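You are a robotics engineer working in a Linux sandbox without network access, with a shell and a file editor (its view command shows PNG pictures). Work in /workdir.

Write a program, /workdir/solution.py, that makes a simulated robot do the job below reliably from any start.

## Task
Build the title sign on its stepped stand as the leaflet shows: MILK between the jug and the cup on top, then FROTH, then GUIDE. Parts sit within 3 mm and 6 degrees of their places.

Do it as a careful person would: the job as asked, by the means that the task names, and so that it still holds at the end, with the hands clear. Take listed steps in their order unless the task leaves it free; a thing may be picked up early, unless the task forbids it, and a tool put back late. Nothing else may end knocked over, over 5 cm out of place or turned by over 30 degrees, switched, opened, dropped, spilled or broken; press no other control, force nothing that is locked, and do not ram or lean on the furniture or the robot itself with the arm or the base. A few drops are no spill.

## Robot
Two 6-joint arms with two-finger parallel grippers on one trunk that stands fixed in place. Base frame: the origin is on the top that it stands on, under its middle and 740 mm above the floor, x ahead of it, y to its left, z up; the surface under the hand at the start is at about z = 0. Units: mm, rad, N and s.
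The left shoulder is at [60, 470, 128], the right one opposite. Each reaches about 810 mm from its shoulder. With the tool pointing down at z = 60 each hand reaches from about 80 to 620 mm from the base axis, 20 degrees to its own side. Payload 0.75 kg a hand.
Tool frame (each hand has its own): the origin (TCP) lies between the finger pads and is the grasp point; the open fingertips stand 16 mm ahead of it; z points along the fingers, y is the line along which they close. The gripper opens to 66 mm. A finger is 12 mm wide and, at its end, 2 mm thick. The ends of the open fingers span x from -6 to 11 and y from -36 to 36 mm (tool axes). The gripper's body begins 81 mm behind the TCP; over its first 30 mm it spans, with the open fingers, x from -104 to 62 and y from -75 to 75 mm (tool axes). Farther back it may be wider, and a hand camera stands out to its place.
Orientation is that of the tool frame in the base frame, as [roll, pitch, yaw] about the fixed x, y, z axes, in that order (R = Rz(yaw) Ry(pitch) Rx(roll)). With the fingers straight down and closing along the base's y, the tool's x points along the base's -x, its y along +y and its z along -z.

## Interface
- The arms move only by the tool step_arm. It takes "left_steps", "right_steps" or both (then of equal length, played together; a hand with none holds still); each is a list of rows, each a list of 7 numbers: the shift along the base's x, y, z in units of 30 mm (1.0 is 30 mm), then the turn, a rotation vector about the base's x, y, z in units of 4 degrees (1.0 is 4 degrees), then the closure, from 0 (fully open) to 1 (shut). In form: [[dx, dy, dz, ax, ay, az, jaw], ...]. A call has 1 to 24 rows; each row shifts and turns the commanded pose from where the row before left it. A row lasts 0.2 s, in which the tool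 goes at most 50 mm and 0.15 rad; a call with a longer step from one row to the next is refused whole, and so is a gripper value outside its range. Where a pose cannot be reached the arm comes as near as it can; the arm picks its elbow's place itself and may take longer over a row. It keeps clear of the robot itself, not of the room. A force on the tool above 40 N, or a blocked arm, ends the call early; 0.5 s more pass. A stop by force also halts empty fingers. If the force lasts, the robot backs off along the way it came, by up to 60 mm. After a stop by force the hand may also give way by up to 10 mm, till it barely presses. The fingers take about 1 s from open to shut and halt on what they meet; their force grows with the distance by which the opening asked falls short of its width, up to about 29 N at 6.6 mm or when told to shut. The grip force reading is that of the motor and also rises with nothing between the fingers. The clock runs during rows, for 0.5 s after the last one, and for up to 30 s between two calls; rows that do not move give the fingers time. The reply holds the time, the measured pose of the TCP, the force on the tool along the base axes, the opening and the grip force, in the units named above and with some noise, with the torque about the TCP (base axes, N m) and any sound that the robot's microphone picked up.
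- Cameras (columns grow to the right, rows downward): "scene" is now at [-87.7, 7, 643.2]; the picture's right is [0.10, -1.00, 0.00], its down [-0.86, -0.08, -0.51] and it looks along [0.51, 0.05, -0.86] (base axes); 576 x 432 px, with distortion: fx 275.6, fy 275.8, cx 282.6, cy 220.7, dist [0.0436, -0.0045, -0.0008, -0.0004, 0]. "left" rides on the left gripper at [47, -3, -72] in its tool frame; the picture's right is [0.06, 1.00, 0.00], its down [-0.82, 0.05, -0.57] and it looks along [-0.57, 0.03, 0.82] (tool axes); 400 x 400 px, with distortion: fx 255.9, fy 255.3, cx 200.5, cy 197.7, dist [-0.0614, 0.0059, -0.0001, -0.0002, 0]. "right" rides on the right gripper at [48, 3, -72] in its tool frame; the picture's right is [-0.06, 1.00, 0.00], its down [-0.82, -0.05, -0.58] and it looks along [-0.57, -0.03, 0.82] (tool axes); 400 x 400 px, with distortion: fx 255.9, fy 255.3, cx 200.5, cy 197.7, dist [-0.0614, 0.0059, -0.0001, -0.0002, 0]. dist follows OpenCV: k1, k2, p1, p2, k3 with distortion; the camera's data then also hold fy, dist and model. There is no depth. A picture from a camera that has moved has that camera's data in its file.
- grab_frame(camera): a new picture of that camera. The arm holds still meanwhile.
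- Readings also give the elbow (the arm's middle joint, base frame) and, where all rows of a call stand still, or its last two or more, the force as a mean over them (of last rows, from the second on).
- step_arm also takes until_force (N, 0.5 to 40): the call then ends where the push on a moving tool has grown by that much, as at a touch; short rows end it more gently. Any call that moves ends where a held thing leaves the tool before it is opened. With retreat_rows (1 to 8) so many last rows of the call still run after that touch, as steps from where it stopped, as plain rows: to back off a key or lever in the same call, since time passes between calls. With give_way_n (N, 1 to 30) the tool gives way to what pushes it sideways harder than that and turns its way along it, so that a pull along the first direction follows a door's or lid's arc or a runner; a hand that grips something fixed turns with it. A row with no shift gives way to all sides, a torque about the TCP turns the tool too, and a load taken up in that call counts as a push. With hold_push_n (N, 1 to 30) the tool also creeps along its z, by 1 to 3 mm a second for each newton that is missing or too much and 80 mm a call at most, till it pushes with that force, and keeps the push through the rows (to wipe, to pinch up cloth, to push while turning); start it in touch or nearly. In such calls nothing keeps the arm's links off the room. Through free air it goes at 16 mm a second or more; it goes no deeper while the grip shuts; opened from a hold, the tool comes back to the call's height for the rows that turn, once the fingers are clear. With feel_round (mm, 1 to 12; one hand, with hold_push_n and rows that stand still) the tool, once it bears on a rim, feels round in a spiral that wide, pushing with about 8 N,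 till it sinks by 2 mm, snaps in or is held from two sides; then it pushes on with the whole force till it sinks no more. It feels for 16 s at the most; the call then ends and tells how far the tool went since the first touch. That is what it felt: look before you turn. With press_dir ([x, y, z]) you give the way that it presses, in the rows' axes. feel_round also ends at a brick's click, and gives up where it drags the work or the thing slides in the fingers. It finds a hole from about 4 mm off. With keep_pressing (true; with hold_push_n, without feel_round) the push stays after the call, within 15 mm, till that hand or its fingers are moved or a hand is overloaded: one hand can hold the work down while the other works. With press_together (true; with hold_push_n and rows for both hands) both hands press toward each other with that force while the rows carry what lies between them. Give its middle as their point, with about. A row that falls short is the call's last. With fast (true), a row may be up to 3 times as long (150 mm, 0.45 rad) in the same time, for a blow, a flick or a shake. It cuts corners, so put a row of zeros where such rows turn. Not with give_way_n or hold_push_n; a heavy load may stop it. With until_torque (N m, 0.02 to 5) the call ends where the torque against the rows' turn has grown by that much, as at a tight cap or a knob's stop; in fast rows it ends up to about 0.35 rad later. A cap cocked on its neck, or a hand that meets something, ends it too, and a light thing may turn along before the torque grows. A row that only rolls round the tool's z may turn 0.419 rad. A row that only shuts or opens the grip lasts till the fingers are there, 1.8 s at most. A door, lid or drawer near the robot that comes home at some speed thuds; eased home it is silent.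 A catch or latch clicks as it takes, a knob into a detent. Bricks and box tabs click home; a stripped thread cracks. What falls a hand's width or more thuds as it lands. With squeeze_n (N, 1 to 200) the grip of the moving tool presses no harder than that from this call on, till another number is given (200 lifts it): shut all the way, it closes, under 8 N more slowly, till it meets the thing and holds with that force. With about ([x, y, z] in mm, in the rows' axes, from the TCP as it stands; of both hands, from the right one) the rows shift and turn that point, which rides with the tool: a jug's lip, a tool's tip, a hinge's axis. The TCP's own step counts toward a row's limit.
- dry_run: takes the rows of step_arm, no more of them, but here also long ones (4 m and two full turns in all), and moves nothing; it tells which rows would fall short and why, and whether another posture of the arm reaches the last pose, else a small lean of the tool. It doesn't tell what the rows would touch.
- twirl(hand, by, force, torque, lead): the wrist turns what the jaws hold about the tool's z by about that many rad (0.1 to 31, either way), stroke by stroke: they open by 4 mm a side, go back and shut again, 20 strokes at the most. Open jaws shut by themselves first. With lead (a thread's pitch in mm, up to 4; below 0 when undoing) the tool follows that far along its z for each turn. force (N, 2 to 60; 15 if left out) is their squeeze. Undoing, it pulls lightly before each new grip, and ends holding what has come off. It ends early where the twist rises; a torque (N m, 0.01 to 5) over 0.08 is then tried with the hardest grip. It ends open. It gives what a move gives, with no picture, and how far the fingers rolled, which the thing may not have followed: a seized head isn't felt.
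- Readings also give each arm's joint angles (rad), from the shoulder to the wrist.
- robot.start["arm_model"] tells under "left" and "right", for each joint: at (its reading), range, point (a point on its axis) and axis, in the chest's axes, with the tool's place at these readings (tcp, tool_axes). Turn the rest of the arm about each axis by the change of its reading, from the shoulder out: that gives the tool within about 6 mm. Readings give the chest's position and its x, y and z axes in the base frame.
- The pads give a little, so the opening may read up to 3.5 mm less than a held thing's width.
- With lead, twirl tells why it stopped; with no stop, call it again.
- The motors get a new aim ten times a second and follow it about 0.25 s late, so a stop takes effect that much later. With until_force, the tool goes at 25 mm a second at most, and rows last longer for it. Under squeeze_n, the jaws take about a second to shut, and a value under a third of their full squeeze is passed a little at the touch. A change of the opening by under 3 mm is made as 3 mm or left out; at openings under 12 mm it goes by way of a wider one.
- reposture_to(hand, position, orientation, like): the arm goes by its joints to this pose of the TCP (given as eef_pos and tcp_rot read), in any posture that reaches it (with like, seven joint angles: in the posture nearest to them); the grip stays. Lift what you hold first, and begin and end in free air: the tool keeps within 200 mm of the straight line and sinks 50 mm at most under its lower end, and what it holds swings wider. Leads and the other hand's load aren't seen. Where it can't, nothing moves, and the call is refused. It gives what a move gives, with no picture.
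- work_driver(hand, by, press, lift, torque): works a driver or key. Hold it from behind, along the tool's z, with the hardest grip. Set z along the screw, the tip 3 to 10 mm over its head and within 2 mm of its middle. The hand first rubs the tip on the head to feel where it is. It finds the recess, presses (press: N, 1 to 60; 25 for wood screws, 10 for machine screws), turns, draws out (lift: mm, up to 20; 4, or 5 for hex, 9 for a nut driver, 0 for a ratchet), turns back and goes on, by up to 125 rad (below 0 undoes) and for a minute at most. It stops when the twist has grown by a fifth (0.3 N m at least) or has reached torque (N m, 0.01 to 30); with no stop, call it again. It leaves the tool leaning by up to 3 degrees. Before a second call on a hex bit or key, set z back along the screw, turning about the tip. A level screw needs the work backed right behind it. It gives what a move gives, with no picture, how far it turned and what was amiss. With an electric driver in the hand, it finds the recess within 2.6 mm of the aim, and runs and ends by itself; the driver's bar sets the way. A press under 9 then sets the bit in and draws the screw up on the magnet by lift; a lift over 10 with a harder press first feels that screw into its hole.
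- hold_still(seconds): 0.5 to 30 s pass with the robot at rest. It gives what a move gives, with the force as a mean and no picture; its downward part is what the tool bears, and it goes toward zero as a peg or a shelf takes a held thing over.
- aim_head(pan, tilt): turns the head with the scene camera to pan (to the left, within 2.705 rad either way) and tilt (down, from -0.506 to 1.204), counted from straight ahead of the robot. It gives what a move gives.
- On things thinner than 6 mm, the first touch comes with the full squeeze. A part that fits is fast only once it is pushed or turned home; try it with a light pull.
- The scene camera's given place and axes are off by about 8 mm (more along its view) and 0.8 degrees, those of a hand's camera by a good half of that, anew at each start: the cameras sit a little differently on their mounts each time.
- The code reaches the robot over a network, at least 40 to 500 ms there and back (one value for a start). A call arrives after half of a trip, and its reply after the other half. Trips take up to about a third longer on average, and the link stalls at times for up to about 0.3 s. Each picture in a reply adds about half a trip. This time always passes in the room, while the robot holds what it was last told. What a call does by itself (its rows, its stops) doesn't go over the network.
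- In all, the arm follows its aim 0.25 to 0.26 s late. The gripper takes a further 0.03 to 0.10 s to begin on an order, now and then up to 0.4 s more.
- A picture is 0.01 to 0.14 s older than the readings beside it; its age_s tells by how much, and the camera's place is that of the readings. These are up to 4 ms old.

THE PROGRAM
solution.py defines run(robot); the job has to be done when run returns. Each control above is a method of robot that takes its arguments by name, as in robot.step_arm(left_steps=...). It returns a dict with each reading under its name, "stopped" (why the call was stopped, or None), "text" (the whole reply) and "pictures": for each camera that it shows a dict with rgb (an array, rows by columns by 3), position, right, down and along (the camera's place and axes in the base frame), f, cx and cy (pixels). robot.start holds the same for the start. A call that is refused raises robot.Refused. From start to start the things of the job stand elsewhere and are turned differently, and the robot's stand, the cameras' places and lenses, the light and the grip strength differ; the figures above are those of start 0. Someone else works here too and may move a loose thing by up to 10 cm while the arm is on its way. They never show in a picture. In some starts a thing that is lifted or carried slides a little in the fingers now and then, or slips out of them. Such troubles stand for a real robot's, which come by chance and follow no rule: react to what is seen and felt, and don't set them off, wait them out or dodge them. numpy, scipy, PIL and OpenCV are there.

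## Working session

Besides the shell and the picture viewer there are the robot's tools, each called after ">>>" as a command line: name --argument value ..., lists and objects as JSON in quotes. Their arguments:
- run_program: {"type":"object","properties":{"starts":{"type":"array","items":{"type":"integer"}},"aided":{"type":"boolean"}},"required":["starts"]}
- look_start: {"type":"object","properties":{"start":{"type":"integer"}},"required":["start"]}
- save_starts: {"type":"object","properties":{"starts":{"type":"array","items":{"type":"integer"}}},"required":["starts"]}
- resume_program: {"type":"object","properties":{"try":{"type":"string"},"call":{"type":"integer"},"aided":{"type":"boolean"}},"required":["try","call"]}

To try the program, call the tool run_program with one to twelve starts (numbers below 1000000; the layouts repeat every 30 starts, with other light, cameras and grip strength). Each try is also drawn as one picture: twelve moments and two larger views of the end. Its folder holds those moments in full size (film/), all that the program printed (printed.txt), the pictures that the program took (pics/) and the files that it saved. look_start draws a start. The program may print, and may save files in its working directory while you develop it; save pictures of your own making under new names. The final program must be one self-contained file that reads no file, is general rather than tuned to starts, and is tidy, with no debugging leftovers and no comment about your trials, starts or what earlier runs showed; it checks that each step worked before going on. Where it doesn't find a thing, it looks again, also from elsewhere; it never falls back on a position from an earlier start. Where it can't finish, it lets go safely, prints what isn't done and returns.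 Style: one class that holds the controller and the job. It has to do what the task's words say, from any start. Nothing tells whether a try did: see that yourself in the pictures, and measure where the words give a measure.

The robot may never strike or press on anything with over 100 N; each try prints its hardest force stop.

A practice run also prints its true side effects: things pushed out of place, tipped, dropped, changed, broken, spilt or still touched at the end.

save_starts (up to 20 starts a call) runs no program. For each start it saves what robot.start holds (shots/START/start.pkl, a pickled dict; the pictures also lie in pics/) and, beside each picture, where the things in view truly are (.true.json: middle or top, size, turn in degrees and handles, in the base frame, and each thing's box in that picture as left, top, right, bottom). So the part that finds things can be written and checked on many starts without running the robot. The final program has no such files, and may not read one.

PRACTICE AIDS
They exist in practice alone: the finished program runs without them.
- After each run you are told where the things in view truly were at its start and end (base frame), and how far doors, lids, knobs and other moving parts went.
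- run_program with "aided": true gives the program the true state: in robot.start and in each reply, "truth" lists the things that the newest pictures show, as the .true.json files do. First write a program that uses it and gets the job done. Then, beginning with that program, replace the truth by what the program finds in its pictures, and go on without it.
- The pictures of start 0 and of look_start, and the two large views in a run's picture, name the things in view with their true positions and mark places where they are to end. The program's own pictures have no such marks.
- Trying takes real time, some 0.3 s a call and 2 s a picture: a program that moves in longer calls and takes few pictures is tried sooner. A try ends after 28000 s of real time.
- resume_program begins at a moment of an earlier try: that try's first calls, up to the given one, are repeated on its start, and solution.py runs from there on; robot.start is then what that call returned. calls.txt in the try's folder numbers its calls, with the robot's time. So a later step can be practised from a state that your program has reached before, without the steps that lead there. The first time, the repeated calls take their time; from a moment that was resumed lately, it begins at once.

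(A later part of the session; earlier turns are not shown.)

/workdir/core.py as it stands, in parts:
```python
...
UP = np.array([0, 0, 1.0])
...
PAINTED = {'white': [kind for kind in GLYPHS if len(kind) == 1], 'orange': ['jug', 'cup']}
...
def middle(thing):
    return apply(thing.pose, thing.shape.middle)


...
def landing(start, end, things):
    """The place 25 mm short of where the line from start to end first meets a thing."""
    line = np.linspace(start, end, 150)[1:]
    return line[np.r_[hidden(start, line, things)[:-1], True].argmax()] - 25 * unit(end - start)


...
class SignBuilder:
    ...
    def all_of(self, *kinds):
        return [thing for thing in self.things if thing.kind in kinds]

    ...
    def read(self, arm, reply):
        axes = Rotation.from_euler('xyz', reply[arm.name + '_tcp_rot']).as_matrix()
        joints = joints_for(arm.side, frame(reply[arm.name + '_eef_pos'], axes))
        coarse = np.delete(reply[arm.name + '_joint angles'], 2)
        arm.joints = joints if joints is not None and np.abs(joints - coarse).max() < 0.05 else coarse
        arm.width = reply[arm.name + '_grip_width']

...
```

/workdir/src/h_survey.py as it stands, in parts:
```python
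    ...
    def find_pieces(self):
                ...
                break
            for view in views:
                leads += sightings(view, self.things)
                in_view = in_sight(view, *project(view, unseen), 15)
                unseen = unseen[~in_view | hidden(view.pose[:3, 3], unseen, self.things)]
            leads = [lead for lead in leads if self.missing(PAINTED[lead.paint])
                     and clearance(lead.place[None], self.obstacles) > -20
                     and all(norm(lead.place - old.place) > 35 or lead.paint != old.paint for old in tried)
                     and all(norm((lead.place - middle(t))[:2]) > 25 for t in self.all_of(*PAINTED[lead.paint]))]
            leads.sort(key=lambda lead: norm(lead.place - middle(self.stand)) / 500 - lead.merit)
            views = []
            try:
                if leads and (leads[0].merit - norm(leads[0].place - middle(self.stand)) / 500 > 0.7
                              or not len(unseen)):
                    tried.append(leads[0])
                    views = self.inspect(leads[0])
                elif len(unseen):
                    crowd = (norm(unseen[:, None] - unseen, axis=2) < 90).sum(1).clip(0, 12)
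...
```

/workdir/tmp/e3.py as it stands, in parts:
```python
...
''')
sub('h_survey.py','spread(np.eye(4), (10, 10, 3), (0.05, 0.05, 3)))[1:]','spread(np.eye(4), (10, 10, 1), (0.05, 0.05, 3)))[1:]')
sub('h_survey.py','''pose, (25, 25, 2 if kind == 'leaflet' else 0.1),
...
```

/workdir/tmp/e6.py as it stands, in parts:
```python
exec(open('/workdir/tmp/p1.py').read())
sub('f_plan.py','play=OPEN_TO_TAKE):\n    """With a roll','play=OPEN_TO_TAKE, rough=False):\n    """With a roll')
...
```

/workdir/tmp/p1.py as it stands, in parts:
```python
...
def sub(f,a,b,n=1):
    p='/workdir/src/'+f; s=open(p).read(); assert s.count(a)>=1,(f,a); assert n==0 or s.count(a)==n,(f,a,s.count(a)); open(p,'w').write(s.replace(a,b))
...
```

```bash
cd /workdir && cat src/j_handle.py src/k_job.py; cat devpart.py main_full.py main_drop.py
```

```text
    # ------------------------------------------------------------ handling

    def check(self, arm, thing):
        if not self.confirm(self.look(arm), thing):
            raise Setback('the %s is not where it was' % thing.kind)

    def lose(self, part, place):
        """Takes a part off the map, to be looked for near this place first."""
        self.take_off_map(part)
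        self.mishap = True
        self.hints += [Record(paint=paint, place=np.r_[place[:2], 25], merit=2.0)
                       for paint, kinds in PAINTED.items() if part.kind in kinds]

    def offset(self, arm, pose):
        """The held part's pose, seen from the given one."""
        return inv(pose) @ self.tool(arm) @ arm.hold

    def draw_back(self, arm, way):
        """Moves the hand out: straight as far as the arm reaches, then up with a lean."""
        poses = [frame(distance * way) @ self.tool(arm) for distance in (15, 30, 45)]
        poses = [pose for pose in poses if self.joints(arm, pose) is not None]
        if poses:
            self.glide(arm, poses)
        self.rise(arm, 45 - 15 * len(poses))

    def take(self, arm, part, grip):
        """Grips a part and lifts it clear."""
        def aim(distance):
            return frame(distance * approach(grip, part.pose)) @ part.pose @ grip.entry

        arm.grip, arm.opening = grip, grip.width + grip.play
        self.travel(arm, aim(45))
        for distance in (22, 18):
            if not self.confirm(self.look(arm), part):
                self.lose(part, middle(part))
                raise Setback('the %s is not where it was' % part.kind)
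            self.settle(arm, aim(distance), 2, tries=2)
        if norm(self.settle(arm, aim(0), 1.2)) > 5:
            raise Setback('the fingers did not get down around the %s' % part.kind)
        self.set_jaws(arm, 0)
        if arm.width < THICK - 4 or abs(arm.width + 0.8 - grip.width) > 2.5 and not grip.rough:
            self.set_jaws(arm, grip.width + grip.play)
            self.loosen(part, 3, 5)
            raise Setback('the fingers did not close on the %s' % part.kind)
        ideal = inv(grip.pose)
        arm.held, arm.hold = part, nudge(ideal, gap(inv(self.tool(arm)) @ part.pose, ideal) * (1, 0, 1, 0, 1, 0))
        if part.parent is not None:
            self.loosen(list(ancestry(part))[-1], 1, 0.5)
        self.take_off_map(part)
        arm.pressed, arm.unsure = False, grip.rough
        self.draw_back(arm, UP)
        self.look(arm)

    def release(self, arm, pose, doubt, parent=None):
        """Lets go of the part at this pose and draws back; returns a view of it."""
        part, arm.held = arm.held, None
        self.put_on_map(part, pose, *doubt, parent)
        self.set_jaws(arm, min(arm.width + 1 + OPEN_TO_LEAVE, FULL_OPENING))
        self.draw_back(arm, approach(arm.grip, pose))
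        self.set_jaws(arm, max(50, arm.opening))
        if arm.unsure:
            self.lose(part, middle(part))
        return self.look(arm)

    def set_down(self, arm, pose):
        """Lowers the held part till it rests on the table, and lets go."""
        def aim(height):
            return shift(z=height) @ pose @ inv(arm.hold)

        def miss():
            return gap(self.tool(arm) @ arm.hold, pose)

        part = arm.held
        self.bad_spots.append(pose[:2, 3])
        self.travel(arm, aim(35))
        self.look(arm)
        self.settle(arm, aim(20 if arm.unsure else 8), 2, arm.hold[:3, 3], 3)
        for height in (10, 3, -4, -10) if arm.unsure else (-6, -10):
            self.glide(arm, [aim(height)], 3, False)
            if miss()[2] > height + 3:
                break
        if miss()[2] > 5 and not arm.unsure:
            arm.unsure = True
            raise Setback('the %s does not come down on the table' % part.kind)
        view = self.release(arm, nudge(pose, miss() * (1, 1, 0, 0, 0, 1)), (2, 2))
        if not arm.unsure and not self.confirm(view, part):
            self.lose(part, middle(part))
            raise Setback('the %s did not stay as it was put down' % part.kind)
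        self.bad_spots.pop()

    def put_aside(self):
        """Frees the hand of what it holds, on a bare spot of the table."""
        arm = self.holder
        if arm is None:
            return
        part, grip = arm.held, self.present_grip()
        as_held = frame(axes=(self.tool(arm) @ arm.hold)[:3, :3])
        as_held = shift(z=-apply(as_held, part.shape.points)[:, 2].min()) @ as_held
        for rests in (rests_of(part), [as_held]):
            spots = self.free_spots(part, rests)[:900]
            costs = [cost + self.resting_cost(arm, grip, part, pose) for cost, pose in spots]
            if min(costs, default=np.inf) < np.inf:
                return self.set_down(arm, spots[np.argmin(costs)][1])
            arm.unsure = True
        raise Setback('no room to put the %s down' % part.kind)

    def bring_out(self, part):
        """Moves a piece that is hard to get at, or lies awry, to the open table."""
        choices = product(self.arms, grips_for(part.kind) + rough_grips(part), [part], [part.pose])
        ways = self.ways(self.resting_cost, choices, None)[:40]
        if not ways:
            raise Setback('the %s cannot be reached' % part.kind)
        way = ways[7 * self.failures[part.kind] % len(ways)]
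        self.failures[part.kind] += 1
        self.take(way.arm, part, way.grip)
        self.put_aside()

    def come_over(self, arm, aim, support):
        """Brings the held part over its support, looking first from above the whole stand."""
        lowest = apply(aim() @ arm.hold, arm.held.shape.low)[2]
        top = max(apply(thing.pose, thing.shape.high)[2] for thing in self.family(self.stand))
        joints = self.joints(arm, aim())
        high = None if joints is None else self.raised(arm, joints, top + 15 - lowest)
        if high is not None and top > lowest:
            self.travel(arm, self.tool(arm, high))
            self.check(arm, self.stand)
        self.travel(arm, aim())
        self.check(arm, support)

    def insert_piece(self, arm, seat):
        """Dips a corner of the tab into the slot, slides it into the slot's corner and rights it."""
        rail, facing = self.placed[seat[0], None], arm.grip.facing

        def aim(x, y, height, tip=5):
            return (self.seat_poses(seat)[0] @ shift(facing * x, -y, height + TAB) @ tipped(facing, tip)
                    @ inv(arm.hold))

        def standing_out():
            return self.offset(arm, self.seat_poses(seat)[0])[2, 3]

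        self.come_over(arm, lambda: aim(-1.5, -1.5, 22), rail)
        for attempt in range(4):
            self.glide(arm, [aim(-1.5, -1.5, 5)])
            self.check(arm, rail)
            self.settle(arm, aim(-1.5, -1.5, 4), 0.8, apply(arm.hold, (0, 0, -TAB)))
            self.glide(arm, [aim(-1.5, -1.5, -3), aim(2.5, 2.5, -4), aim(2, 2, -8, 3)], 3, False)
            for radius in (2, 4):
                if standing_out() > TAB - 3:
                    self.glide(arm, [aim(x, y, -6, 3) for x, y in circle(radius)], 3, False)
            if standing_out() <= TAB - 3:
                self.glide(arm, [aim(0, 0, -TAB - 2, 0)], 3, False)
                if standing_out() > 1:
                    self.glide(arm, [aim(x, y, -TAB - 5, 0) for x, y in circle(1.5) + [(0, 0)]], 3, False)
                self.absorb(self.snap(arm))
                if standing_out() < (5 if attempt else 2.5):
                    return self.release(arm, self.seat_poses(seat)[0], IN_SLOT, rail)
            self.glide(arm, [shift(z=TAB + 6 - standing_out()) @ self.tool(arm)], 6)
        raise Setback('the %s does not go into its slot' % arm.held.kind)

    def seat_rail(self, arm, seat, goal):
        """Lowers the rail on to its pegs and rubs it round till both holes have dropped over them."""
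        stand, way_round = self.stand, turn(z=180 * (goal[:3, 0] @ self.stand.pose[:3, 0] < 0))

        def aim(x, y, height, yaw=0.0, roll=4):
            return (self.seat_poses(seat)[0] @ shift(x, y, height) @ turn(x=roll * (seat[0] > 0), z=yaw)
                    @ way_round @ inv(arm.hold))

        def heights():
            return apply(self.offset(arm, self.seat_poses(seat)[0]), [(-PEG_X, 0, 0), (PEG_X, 0, 0)])[:, 2]

        self.come_over(arm, lambda: aim(0, 0, 36), stand)
        for _ in range(4):
            self.glide(arm, [aim(0, 0, 19)])
            self.check(arm, stand)
            self.settle(arm, aim(0, 0, 18), 0.8, arm.hold[:3, 3])
            self.glide(arm, [aim(0, 0, 5)], 3, False)
            for radius in (1.5, 3, 4.5, 3, 1.5):
                if heights().mean() < 2.5:
                    break
                depth = heights().mean() - 7
                self.glide(arm, [aim(x, y, depth, 0.4 * (-1) ** i) for i, (x, y) in enumerate(circle(radius))],
                           3, False)
            self.glide(arm, [aim(0, 0, max(heights().mean() - 6, -3), roll=3)], 3, False)
            self.look(arm)
            if heights().max() < 6.5:
                return self.release(arm, self.seat_poses(seat)[0] @ way_round, ON_PEGS, stand)
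            self.glide(arm, [shift(z=19 - heights().min()) @ self.tool(arm)], 6)
            self.look(arm)
        raise Setback('the rail does not go over its pegs')

    def judge(self, seat, views):
        """The pose of a placed part that the views support best, its seat being given the benefit."""
        part = self.placed[seat]
        others = [thing for thing in self.things if thing is not part]
        copy, rail = make_thing(part.kind, part.pose), is_rail(part)
        goal = min(self.seat_poses(seat), key=lambda pose: apart(pose, part.pose)[1])

        def support(pose):
            results = [best_fit(view, copy, others, [pose], spread(pose, 1, 0.4 if rail else 2)) for view in views]
            return Record(pose=pose, evidence=sum(result[0] for result in results if np.isfinite(result[0])),
                          score=max(result[1] for result in results), seated=pose is goal)

        best = support(goal)
        best.evidence += 10 + 0.2 * abs(best.evidence)
        for view, height in product(views, (0, 4, 8, 12)):
            _, score, pose = best_fit(view, copy, others, [shift(z=height) @ goal],
                                      spread(goal, 2, (2, 1, 1) if rail else 3))
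            if score > SEEN and norm(gap(pose, goal) / np.repeat((3, 6 * DEG), 3)) > 1:
                best = max(best, support(pose), key=lambda result: result.evidence)
        return best

    # ------------------------------------------------------------ the job

    @property
    def holder(self):
        return next((arm for arm in self.arms if arm.held), None)

    def spare(self, seat):
        return [part for part in self.all_of(kind_for(seat)) if not among(part, self.placed.values())]

    def survey(self):
        self.head_survey()
        for arm in self.arms:
            self.calibrate(arm)
        self.find_pieces()

    def clear_round_stand(self):
        """Moves the loose pieces that the finished rows would hem in."""
        self.put_aside()
        for part in self.all_of(*GLYPHS):
            if part.parent is None and clearance(middle(part)[None], [self.stand]) < 50:
                self.bring_out(part)

    def fill(self, seat, patient):
        """Brings a part to a seat, by way of the table if the grip has to change.

        While patient, it leaves a piece that is hemmed in till others are out of the way.
        """
        kind = kind_for(seat)
        for _ in range(5):
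            if self.holder and (self.holder.unsure or self.holder.held.kind != kind):
                self.put_aside()
            if not self.holder and not self.spare(seat):
                self.head_survey() if seat[1] is None else self.find_pieces()
                if not self.spare(seat):
                    raise Setback('the %s cannot be found' % kind)
            move = self.plan(seat)
            if move is None:
                if self.holder:
                    self.put_aside()
                elif seat[1] is None or patient and not self.mishap:
                    return
                else:
                    self.bring_out(self.spare(seat)[0])
                continue
            arm, part, grip = move.start.arm, move.start.part, move.start.grip
            attempt = [(seat, arm.name, grip.facing), (seat, arm.name, id(grip.entry))]
            self.failures.update(attempt)
            if not arm.held:
                self.take(arm, part, grip)
            if move.final:
                view = self.seat_rail(arm, seat, move.goal) if seat[1] is None else self.insert_piece(arm, seat)
                self.placed[seat] = part
                return self.accept(seat, [view])
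            self.set_down(arm, move.goal)
            self.failures.subtract(attempt)
        raise Setback('no good grip on the %s' % kind)

    def accept(self, seat, views):
        """Keeps a part as placed only if the views show it in its seat."""
        part = self.placed[seat]
        verdict = self.judge(seat, views)
        if verdict.score < SEEN:
            self.lose(part, middle(part))
            raise Setback('the %s is not to be seen in its place' % part.kind)
        if not verdict.seated:
            del self.placed[seat]
            self.put_on_map(part, verdict.pose, (1, 1, 1), (1, 1, 1), part.parent)
            raise Setback('the %s does not sit right' % part.kind)

    def recover(self):
        """Draws the hands up and looks the table over again."""
        for arm in self.arms:
            self.rise(arm, 0 if arm.parked else 40)
        self.head_survey()
        if self.holder:
            self.holder.pressed = True
            self.look(self.holder)

    def persist(self, step, *arguments, tries=6):
        """Runs a step, and again after each setback; tells whether it got done."""
        for attempt in range(tries):
            try:
                if attempt:
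                    self.recover()
                step(*arguments)
                return True
            except Setback as setback:
                print('Setback:', setback)
        return False

    def review(self):
        """Looks at the sign from the front with both hands; a piece that isn't right counts as not placed."""
        self.head_survey()
        views = []
        for arm, x in product(self.arms, (70, 0)):
            views.append(self.look_at(apply(self.stand.pose, (-x * arm.side, 0, 95)), 210,
                                      heading(self.stand.pose) + 90 - 20 * arm.side, 42, [arm]))
        for seat in [seat for seat in self.placed if seat[1] is not None]:
            try:
                self.accept(seat, views)
            except Setback as setback:
                print('Setback:', setback)

    def build(self):
        if self.persist(self.survey):
            self.persist(self.clear_round_stand, tries=3)
            for round_ in range(3):
                before = len(self.placed)
                for seat in SEATS:
                    if seat not in self.placed and (seat[1] is None or (seat[0], None) in self.placed):
                        self.persist(self.fill, seat, round_ == 0)
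                progress = len(self.placed) > before
                self.persist(self.put_aside, tries=3)
                self.persist(self.review, tries=2)
                if len(self.placed) == len(SEATS) or round_ and not progress:
                    break
        self.persist(self.park, *self.arms, tries=3)
        undone = [kind_for(seat) for seat in SEATS if seat not in self.placed]
        print('Not in place: ' + ', '.join(undone) if undone else 'The sign is built.')

# ======================= development only
import os, json, pickle, time, io, sys, traceback
np.set_printoptions(precision=2,suppress=True,linewidth=220)
def draw(view,things,scale=2,blockers=None):
    im=cv2.resize(view.rgb[:,:,::-1].copy(),None,fx=scale,fy=scale,interpolation=cv2.INTER_CUBIC)
    if things:
        e=visible_edges(view,things,blockers or things)
        for p,o in zip(e.pixels,e.owner):
            cv2.circle(im,tuple(int(x) for x in np.round(((p+.5)*scale-.5)*4)),3,(255,0,255) if things[o].parent is view else (0,0,255),-1,cv2.LINE_AA,2)
    return np.ascontiguousarray(im[::-1,::-1]) if view.size[0]==400 else im
def grid(ims,cols,out='/workdir/tmp/a.png'):
    ims=list(ims)
    while len(ims)%cols: ims.append(ims[0]*0)
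    cv2.imwrite(out,np.vstack([np.hstack(ims[i:i+cols]) for i in range(0,len(ims),cols)]))
_gf=grips_for
def grips_for(k):
    gs=_gf(k)
    if not hasattr(gs[0],'key'):
        for i,g in enumerate(gs): g.key=(k,i)
    return gs
class P(pickle.Pickler):
    def persistent_id(s,o):
        if type(o) is Record:
            for k,v in SHAPES.items():
                if v is o: return ('shape',k)
            if hasattr(o,'facing'):
                if hasattr(o,'key') and o is grips_for(o.key[0])[o.key[1]]: return ('grip',)+o.key
class U(pickle.Unpickler):
    def persistent_load(s,p): return SHAPES[p[1]] if p[0]=='shape' else grips_for(p[1])[min(p[2],len(grips_for(p[1]))-1)]
def fmt(T): return '(%.0f %.0f %.0f y%.0f t%.0f)'%(*T[:3,3],heading(T),np.arccos(np.clip(T[2,2],-1,1))/DEG)
def g6(a,b): g=gap(inv(b)@a,np.eye(4)); return np.r_[g[:3],g[3:]/DEG].round(1)
class Link:
    def __init__(s,robot): s.r=robot; s.start=robot.start; s.Refused=robot.Refused; s.calls=0; s.time=0
    def __getattr__(s,name):
        def call(**k):
            s.calls+=1; r=getattr(s.r,name)(**k); s.time=r.get('time',s.time)
            if r.get('stopped'): LOG('STOP call',s.calls,r['stopped'][:150])
            return r
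        return call
def LOG(*a):
    with open('log.txt','a') as f: print(*a,file=f)
class Dev(SignBuilder):
    n=0; pending=None
    def dump(s,name,*extra):
        d={k:v for k,v in s.__dict__.items() if k not in('robot','pending')}; d['clutter']=s.clutter.astype(np.uint16)
        keep=[(v,v.image,v.edge_maps) for v in list(extra)+[a.held.parent for a in s.arms if a.held and a.held.parent] if hasattr(v,'image')]
        for v,_,_ in keep: v.image=v.edge_maps=None
        with open(name+'.pkl','wb') as f: P(f).dump((d,extra))
        for v,a,b in keep: v.image=a; v.edge_maps=b
    @classmethod
    def load(c,path,robot=None):
        s=c.__new__(c); d,extra=U(open(path,'rb')).load(); s.__dict__.update(d); s.robot=robot; s.clutter=s.clutter.astype(float)
        for v in extra:
            if hasattr(v,'rgb'): v.image=v.rgb.astype(np.float32)
        s.mishap=getattr(s,'mishap',False); s.bad_spots=getattr(s,'bad_spots',[])
        for a in s.arms: a.trim=getattr(a,'trim',np.zeros(6)); a.pressed=getattr(a,'pressed',False); a.unsure=getattr(a,'unsure',False)
        return (s,*extra)
    def save(s,view,name=''):
        im=draw(view,s.things+view.riders); cv2.putText(im,'%d %s'%(view.n,name),(5,24),0,.8,(0,255,255),2)
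        cv2.imwrite('d%03d.jpg'%view.n,im,[1,85])
    def snap(s,arm):
        v=super().snap(arm); v.n=s.n; s.n+=1; s.dump('v%03d'%v.n,v); return v
    def absorb(s,v):
        first=not hasattr(v,'p0')
        if not hasattr(v,'n'): v.n=s.n; s.n+=1; s.dump('v%03d'%v.n,v)
        if first: v.p0=v.pose
        super().absorb(v); th=s.showing(v); name=[f.name for f in traceback.extract_stack() if f.name not in('absorb','look','look_at','head_view')][-1]
        if th:
            sc,c=agreement(v,th,s.things+v.riders)
            if first or v.arm: LOG('  view',v.n,v.arm.name[0] if v.arm else 'h',name,'c%d t%.0f'%(s.robot.calls,s.robot.time),'sc %.2f'%(sc@c/c.sum()),g6(v.pose,v.p0),'low:',*['%s %.2f/%d'%(t.kind,a,b) for t,a,b in zip(th,sc,c) if a<.5 and b>25])
        v.name=name; s.save(v,name)
    def track_held(s,v):
        h=v.arm.hold; sc=super().track_held(v); LOG('     held %.2f'%sc,g6(v.arm.hold,h)); s.save(v,getattr(v,'name','')); return sc
    def confirm(s,v,t):
        F=s.family(s.stand) if among(s.stand,ancestry(t)) and t.kind not in GLYPHS else [t]; a=s.score(v,*F); r=super().confirm(v,t); LOG('     confirm',t.kind,'%.2f -> %.2f'%(a,s.score(v,*F)),'own %.2f'%s.score(v,t)); s.save(v,'confirm '+t.kind); return r
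    def identify(s,v,g):
        r=super().identify(v,g); LOG('     identify',*['%s %.0f %.2f %s%s;'%(m.kind,m.evidence,m.score,fmt(m.pose),'F'*m.free) for m in r[:3]]); return r
    def inspect(s,lead):
        LOG(' inspect',lead.paint,lead.place.round(),'%.1f'%lead.merit); return super().inspect(lead)
    def put_on_map(s,t,pose,*a,**k):
        if t.state is None: LOG('     + %s %s'%(t.kind,fmt(pose)))
        return super().put_on_map(t,pose,*a,**k)
    def o6(s,arm,pose): g=gap(s.offset(arm,pose),np.eye(4)); return np.r_[g[:3],g[3:]/DEG].round(1)
    goal=seat=None
    def plan(s,seat):
        t0=time.process_time(); s.dump('plan%03d'%s.n); m=super().plan(seat); s.seat=seat
        if m is None: return LOG('PRINT Setback: noplan',kind_for(seat))
        g=m.start.grip
        LOG('PLAN c%d t%.0f'%(s.robot.calls,s.robot.time),seat,kind_for(seat),m.start.arm.name,'final' if m.final else 'spot '+fmt(m.goal),'cost %.1f f%d lean %.0f at'%(m.cost,g.facing,np.arccos(-g.entry[2,2])/DEG),apply(g.pose,FINGERTIP).round(),'cpu %.1f'%(time.process_time()-t0)); s.seat=seat; return m
    def settle(s,arm,pose,*a,**k):
        c=s.robot.calls; m=super().settle(arm,pose,*a,**k); LOG('     settle',m.round(1),s.robot.calls-c); return m
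    def glide(s,arm,poses,pace=12.,free=True):
        super().glide(arm,poses,pace,free)
        if not free and arm.held:
            G=min(s.seat_poses(s.seat),key=lambda p:apart(p,s.tool(arm)@arm.hold)[1]) if s.goal is None else s.goal
            a=gap(inv(G)@poses[-1]@arm.hold,np.eye(4)); LOG('     press%d'%len(poses),a[:3].round(1),'->',s.o6(arm,G))
    def set_jaws(s,arm,o):
        super().set_jaws(arm,o)
        if o==0: LOG('     shut',arm.width)
    def set_down(s,arm,pose):
        s.goal=pose
        try: super().set_down(arm,pose)
        finally: s.goal=None
    def judge(s,seat,views):
        r=super().judge(seat,views); G=min(s.seat_poses(seat),key=lambda p:apart(p,r.pose)[1])
        if len(views)==1 or not r.seated or r.score<.6: LOG('     misfit',kind_for(seat),'%.2f'%r.score,g6(r.pose,G),not r.seated)
        return r
    def take(s,arm,part,g):
        LOG('     take',part.kind,arm.name,fmt(part.pose),'w%.0f cost %.1f'%(g.width,g.cost),'ROUGH'*g.rough); return super().take(arm,part,g)
def print(*a,_p=print,**k):
    if 'file' not in k: LOG('PRINT',*a)
    if 'file' in k or not str(a[0]).startswith(('Setback','While')): _p(*a,**k)
def run(robot):
    s=Dev(Link(robot))
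    try: s.build()
    except Exception: print(traceback.format_exc()[-900:])
    s.dump('end'); print('t',s.robot.time,'calls',s.robot.calls,'views',s.n,'cpu %.0f'%time.process_time())
START=int(os.getcwd().split('start')[-1]) if 'start' in os.getcwd() else 0
class Dropper(Dev):
    """opens the fingers at a random moment of a carry"""
    victim=None
    def arm_drop(s,rs): s.victim=[rs.choice([0,1,1,1,1,2]),rs.uniform(.15,1)]
    def send(s,arm,commands):
        if s.victim and arm.held and len(commands)>3 and s.carrying:
            if s.victim[0]==0:
                k=max(1,int(len(commands)*s.victim[1])); s.victim=None; super().send(arm,commands[:k]); o=arm.opening; arm.opening=min(66,arm.width+12)
                s.robot.step_arm(**{arm.name+'_steps':s.rows(arm,[arm.command]*3)}); arm.opening=o
                LOG('PRINT Setback: INJECTED',arm.held.kind,fmt(s.tool(arm)@arm.hold)); return super().send(arm,[arm.command])
            s.victim[0]-=1
        super().send(arm,commands)
    def set_jaws(s,arm,o):
        s.carrying=o==0; super().set_jaws(arm,o)
class Collect(Dropper):
    def build(s):
        rs=np.random.RandomState(START); s.persist(s.survey); s.persist(s.clear_round_stand,tries=3)
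        for seat in SEATS[:6]: s.persist(s.fill,seat,True,tries=2)
        for seat in [(1,2),(1,0),(0,0),(2,3),(1,1),(2,0),(1,4)]:
            if not s.spare(seat): continue
            s.arm_drop(rs); s.hints=[]; s.persist(s.fill,seat,True,tries=1)
            if not s.hints: continue
            try:
                s.recover(); p=s.hints[0].place.copy(); p[2]=60 if clearance(p[None],[s.stand])<10 else 25; idx=[]
                for az in (-50,0,50): idx.append(s.look_at(p,200,az,65).n)
                r=s.robot.hold_still(seconds=.5); LOG('DROPPED',kind_for(seat),p.round().tolist(),idx,[(t['centre'],t['yaw'],t['tilt']) for t in r.get('truth',{}).get('things',r.get('truth',[])) if t['name'].lower() in('letter '+kind_for(seat).lower(),) or kind_for(seat)=='jug' and 'jug' in t['name']] if isinstance(r.get('truth'),dict) else [(t['centre'],t['yaw'],t['tilt']) for t in r.get('truth',[]) if t['name'].lower()=='letter '+kind_for(seat).lower() or kind_for(seat)=='jug' and 'jug' in t['name']])
            except Exception as e: LOG('PRINT collect',repr(e))
        s.park(*s.arms)
def run(robot):
    s=(Collect if START>=1000 else Dev)(Link(robot))
    try: s.build()
    except Exception: print(traceback.format_exc()[-900:])
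    s.dump('end'); print('t',s.robot.time,'calls',s.robot.calls,'views',s.n,'cpu %.0f'%time.process_time())
```

```bash
cd /workdir && cat tmp/p1.py | head -30; cat st.py; cat t44.py; cat harness.py
```

```text
import re
def sub(f,a,b,n=1):
    p='/workdir/src/'+f; s=open(p).read(); assert s.count(a)>=1,(f,a); assert n==0 or s.count(a)==n,(f,a,s.count(a)); open(p,'w').write(s.replace(a,b))
def between(f,a,b,new):
    p='/workdir/src/'+f; s=open(p).read(); i=s.index(a); j=s.index(b,i+1) if b else len(s); open(p,'w').write(s[:i]+new+s[j:])
"""compact per-part summary of a run's log: st.py RUNGLOB [filter]"""
import sys,glob,re
for d in sorted(glob.glob('/workdir/runs/'+sys.argv[1])):
    print('==',d.split('/')[-1]); cur=None; out=[]; view=0
    for l in open(d+'/log.txt'):
        w=l.split()
        if not w: continue
        if w[0]=='view': view=w[1]
        if w[0]=='PLAN':
            m=re.match(r'PLAN (c\d+) t\d+ \(.*?\) (\S+) (\S)\S+ (final|spot)(.*) cost (\S+) f(\S+) lean (\S+)',l)
            out.append('%s v%s %s %s%s f%s/%s:'%(m[1],view,m[2],m[3],'' if m[4]=='final' else ' SPOT',m[7],m[8]))
        elif not out: out.append('')
        elif w[0]=='confirm' and float(w[4])<.55: out[-1]+=' ?%s%s@%s'%(w[1][:2],w[4][1:],view)
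        elif w[0]=='held' and float(w[1])<.55: out[-1]+=' ?held%s@%s'%(w[1][1:],view)
        elif w[0].startswith('press'): out[-1]+=' %s%.0f'%('' if w[0] in('press1','press3') else 'o',float(l.split('->')[1].replace('[',' ').replace(']',' ').split()[2]))
        elif w[0]=='misfit': out[-1]+=' =%s%s'%(w[2][1:],' OFF@'+view if w[-1]=='True' else '')
        elif w[0]=='PRINT': out[-1]+=' !'+' '.join(w[2:9])+'@'+str(view)
        elif w[0]=='STOP': out[-1]+=' STOP'+w[2]
    for o in out:
        if len(sys.argv)<3 or re.search(sys.argv[2],o): print(o[:230])
from harness import *
import re,collections
rows=[]
for d in sorted(glob.glob('runs/018_*')+glob.glob('runs/020_start?')+glob.glob('runs/020_start??')):
    cur=None
    for l in open(d+'/log.txt'):
        w=l.split()
        if w[0]=='PLAN':
            m=re.match(r'PLAN (c\d+) t\d+ \((.*?)\) (\S+) (\S+) (final|spot)(.*) cost (\S+) f(\S+) lean (\S+)',l)
            cur=dict(d=d,kind=m[3],seat=m[2],arm=m[4],lean=int(m[9]),n=0,o=0,v=None,bad='') if m[5]=='final' and 'rail' not in m[3] else None
            if cur: rows.append(cur)
        elif cur:
            if w[0]=='view' and w[3]=='check': cur['v']=int(w[1])
            if w[0]=='press3': cur['n']+=1
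            if w[0]=='press9': cur['o']+=1
            if w[0]=='PRINT' and w[1]=='Setback:': cur['bad']=' '.join(w[2:8]); cur=None
tab=collections.defaultdict(list)
for r in rows:
    if r['v'] is None or not r['n']: continue
    s,v=Dev.load('%s/v%03d.pkl'%(r['d'],r['v'])); r['e']=v.arm.joints[2]
    tab['elbow %.1f'%(np.floor(r['e']*5)/5)].append(r); tab['lean %02d'%(r['lean']//10*10)].append(r); tab['row '+r['seat'][0]].append(r)
    if r['n']>1 or r['bad']: print(r['d'][5:],r['v'],r['kind'],r['seat'],r['arm'],'lean',r['lean'],'elbow %.2f'%r['e'],r['n'],r['o'],r['bad'])
for k in sorted(tab): print(k,len(tab[k]),'retry %.2f circ %.2f'%(np.mean([r['n']>1 for r in tab[k]]),np.mean([r['o']>0 for r in tab[k]])))
from core import *
import core
exec(open('/workdir/devpart.py').read())
core.grips_for=grips_for
import glob,types
def kind_of(name):
    if name.startswith('letter'): return name[-1].upper()
    for k,v in (('jug','jug'),('cup picture','cup'),('five-slot','rail5'),('six-slot','rail6'),('sign stand','stand'),('rack','rack')):
        if k in name: return v
def truth_things(items):
    out=[]
    for t in items:
        k=kind_of(t['name'])
        if not k or t['size'][0] not in(34,280,284,188): continue
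        c=np.array(t['centre']); R=turn(z=t['yaw'])@turn(x=t['tilt'] if t['tilt']>60 else 0)
        if k in GLYPHS: P=frame(c)@R@shift(z=(11-t['size'][2]/2))
        else: P=level(c[0],c[1],t['foot_top_z'][0],t['yaw'])
        out.append((k,P))
    return out
def seed(n):
    st=pickle.load(open('/workdir/shots/%d/start.pkl'%n,'rb')); s=Dev(types.SimpleNamespace(start=st,calls=0,time=0,dry_run=lambda **k:{'text':''})); seen=[]
    for f in glob.glob('/workdir/shots/%d/pics/*.true.json'%n):
        d=json.load(open(f))
        for k,P in truth_things(d['things']):
            if all(apart(P,Q)[0]>3 for _,Q in seen): seen.append((k,P))
    for names in ('DEFGHIIK','LMO_TU__'):
        k,P=next((k,P) for k,P in seen if k in names and k!='I' and len(k)==1)
        R=P@inv(shift(*RACK_SEATS[names.index(k)],20)); R[2,3]=0
        seen.append(('rack',R))
        for k,q in zip(names.replace('O_','OR' if not any(k=='R' for k,_ in seen) and n%3 else 'O_'),RACK_SEATS):
            if k!='_' and all(apart(R@shift(*q,20),Q)[0]>8 for _,Q in seen): seen.append((k,R@shift(*q,20)))
    for k,P in seen: SignBuilder.put_on_map(s,make_thing(k,P),P,1,1)
    v=make_view(st['pictures']['scene']); sc,P=s.locate_leaflet(v); SignBuilder.put_on_map(s,make_thing('leaflet',P),P,1,1)
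    return s,v
```

```bash
cd /workdir && python - <<'E'
exec(open('/workdir/tmp/p1.py').read())
sub('j_handle.py',"""        self.hints += [Record(paint=paint, place=np.r_[place[:2], 25], merit=2.0)
""","""        place = landing(place + 30 * UP, place * (1, 1, 0), self.things)
        self.hints += [Record(paint=paint, place=place, merit=2.0)
""")
sub('h_survey.py',"""                     and all(norm((lead.place - middle(t))[:2]) > 25 for t in self.all_of(*PAINTED[lead.paint]))]
""","""                     and all(norm((lead.place - middle(t))[:2]) > (10 if self.mishap else 25)
                             for t in self.all_of(*PAINTED[lead.paint]))]
""")
E
./build.sh main_full.py && python -c "import solution" && cp -r src tmp/src_021
```

```text
(no output)
```

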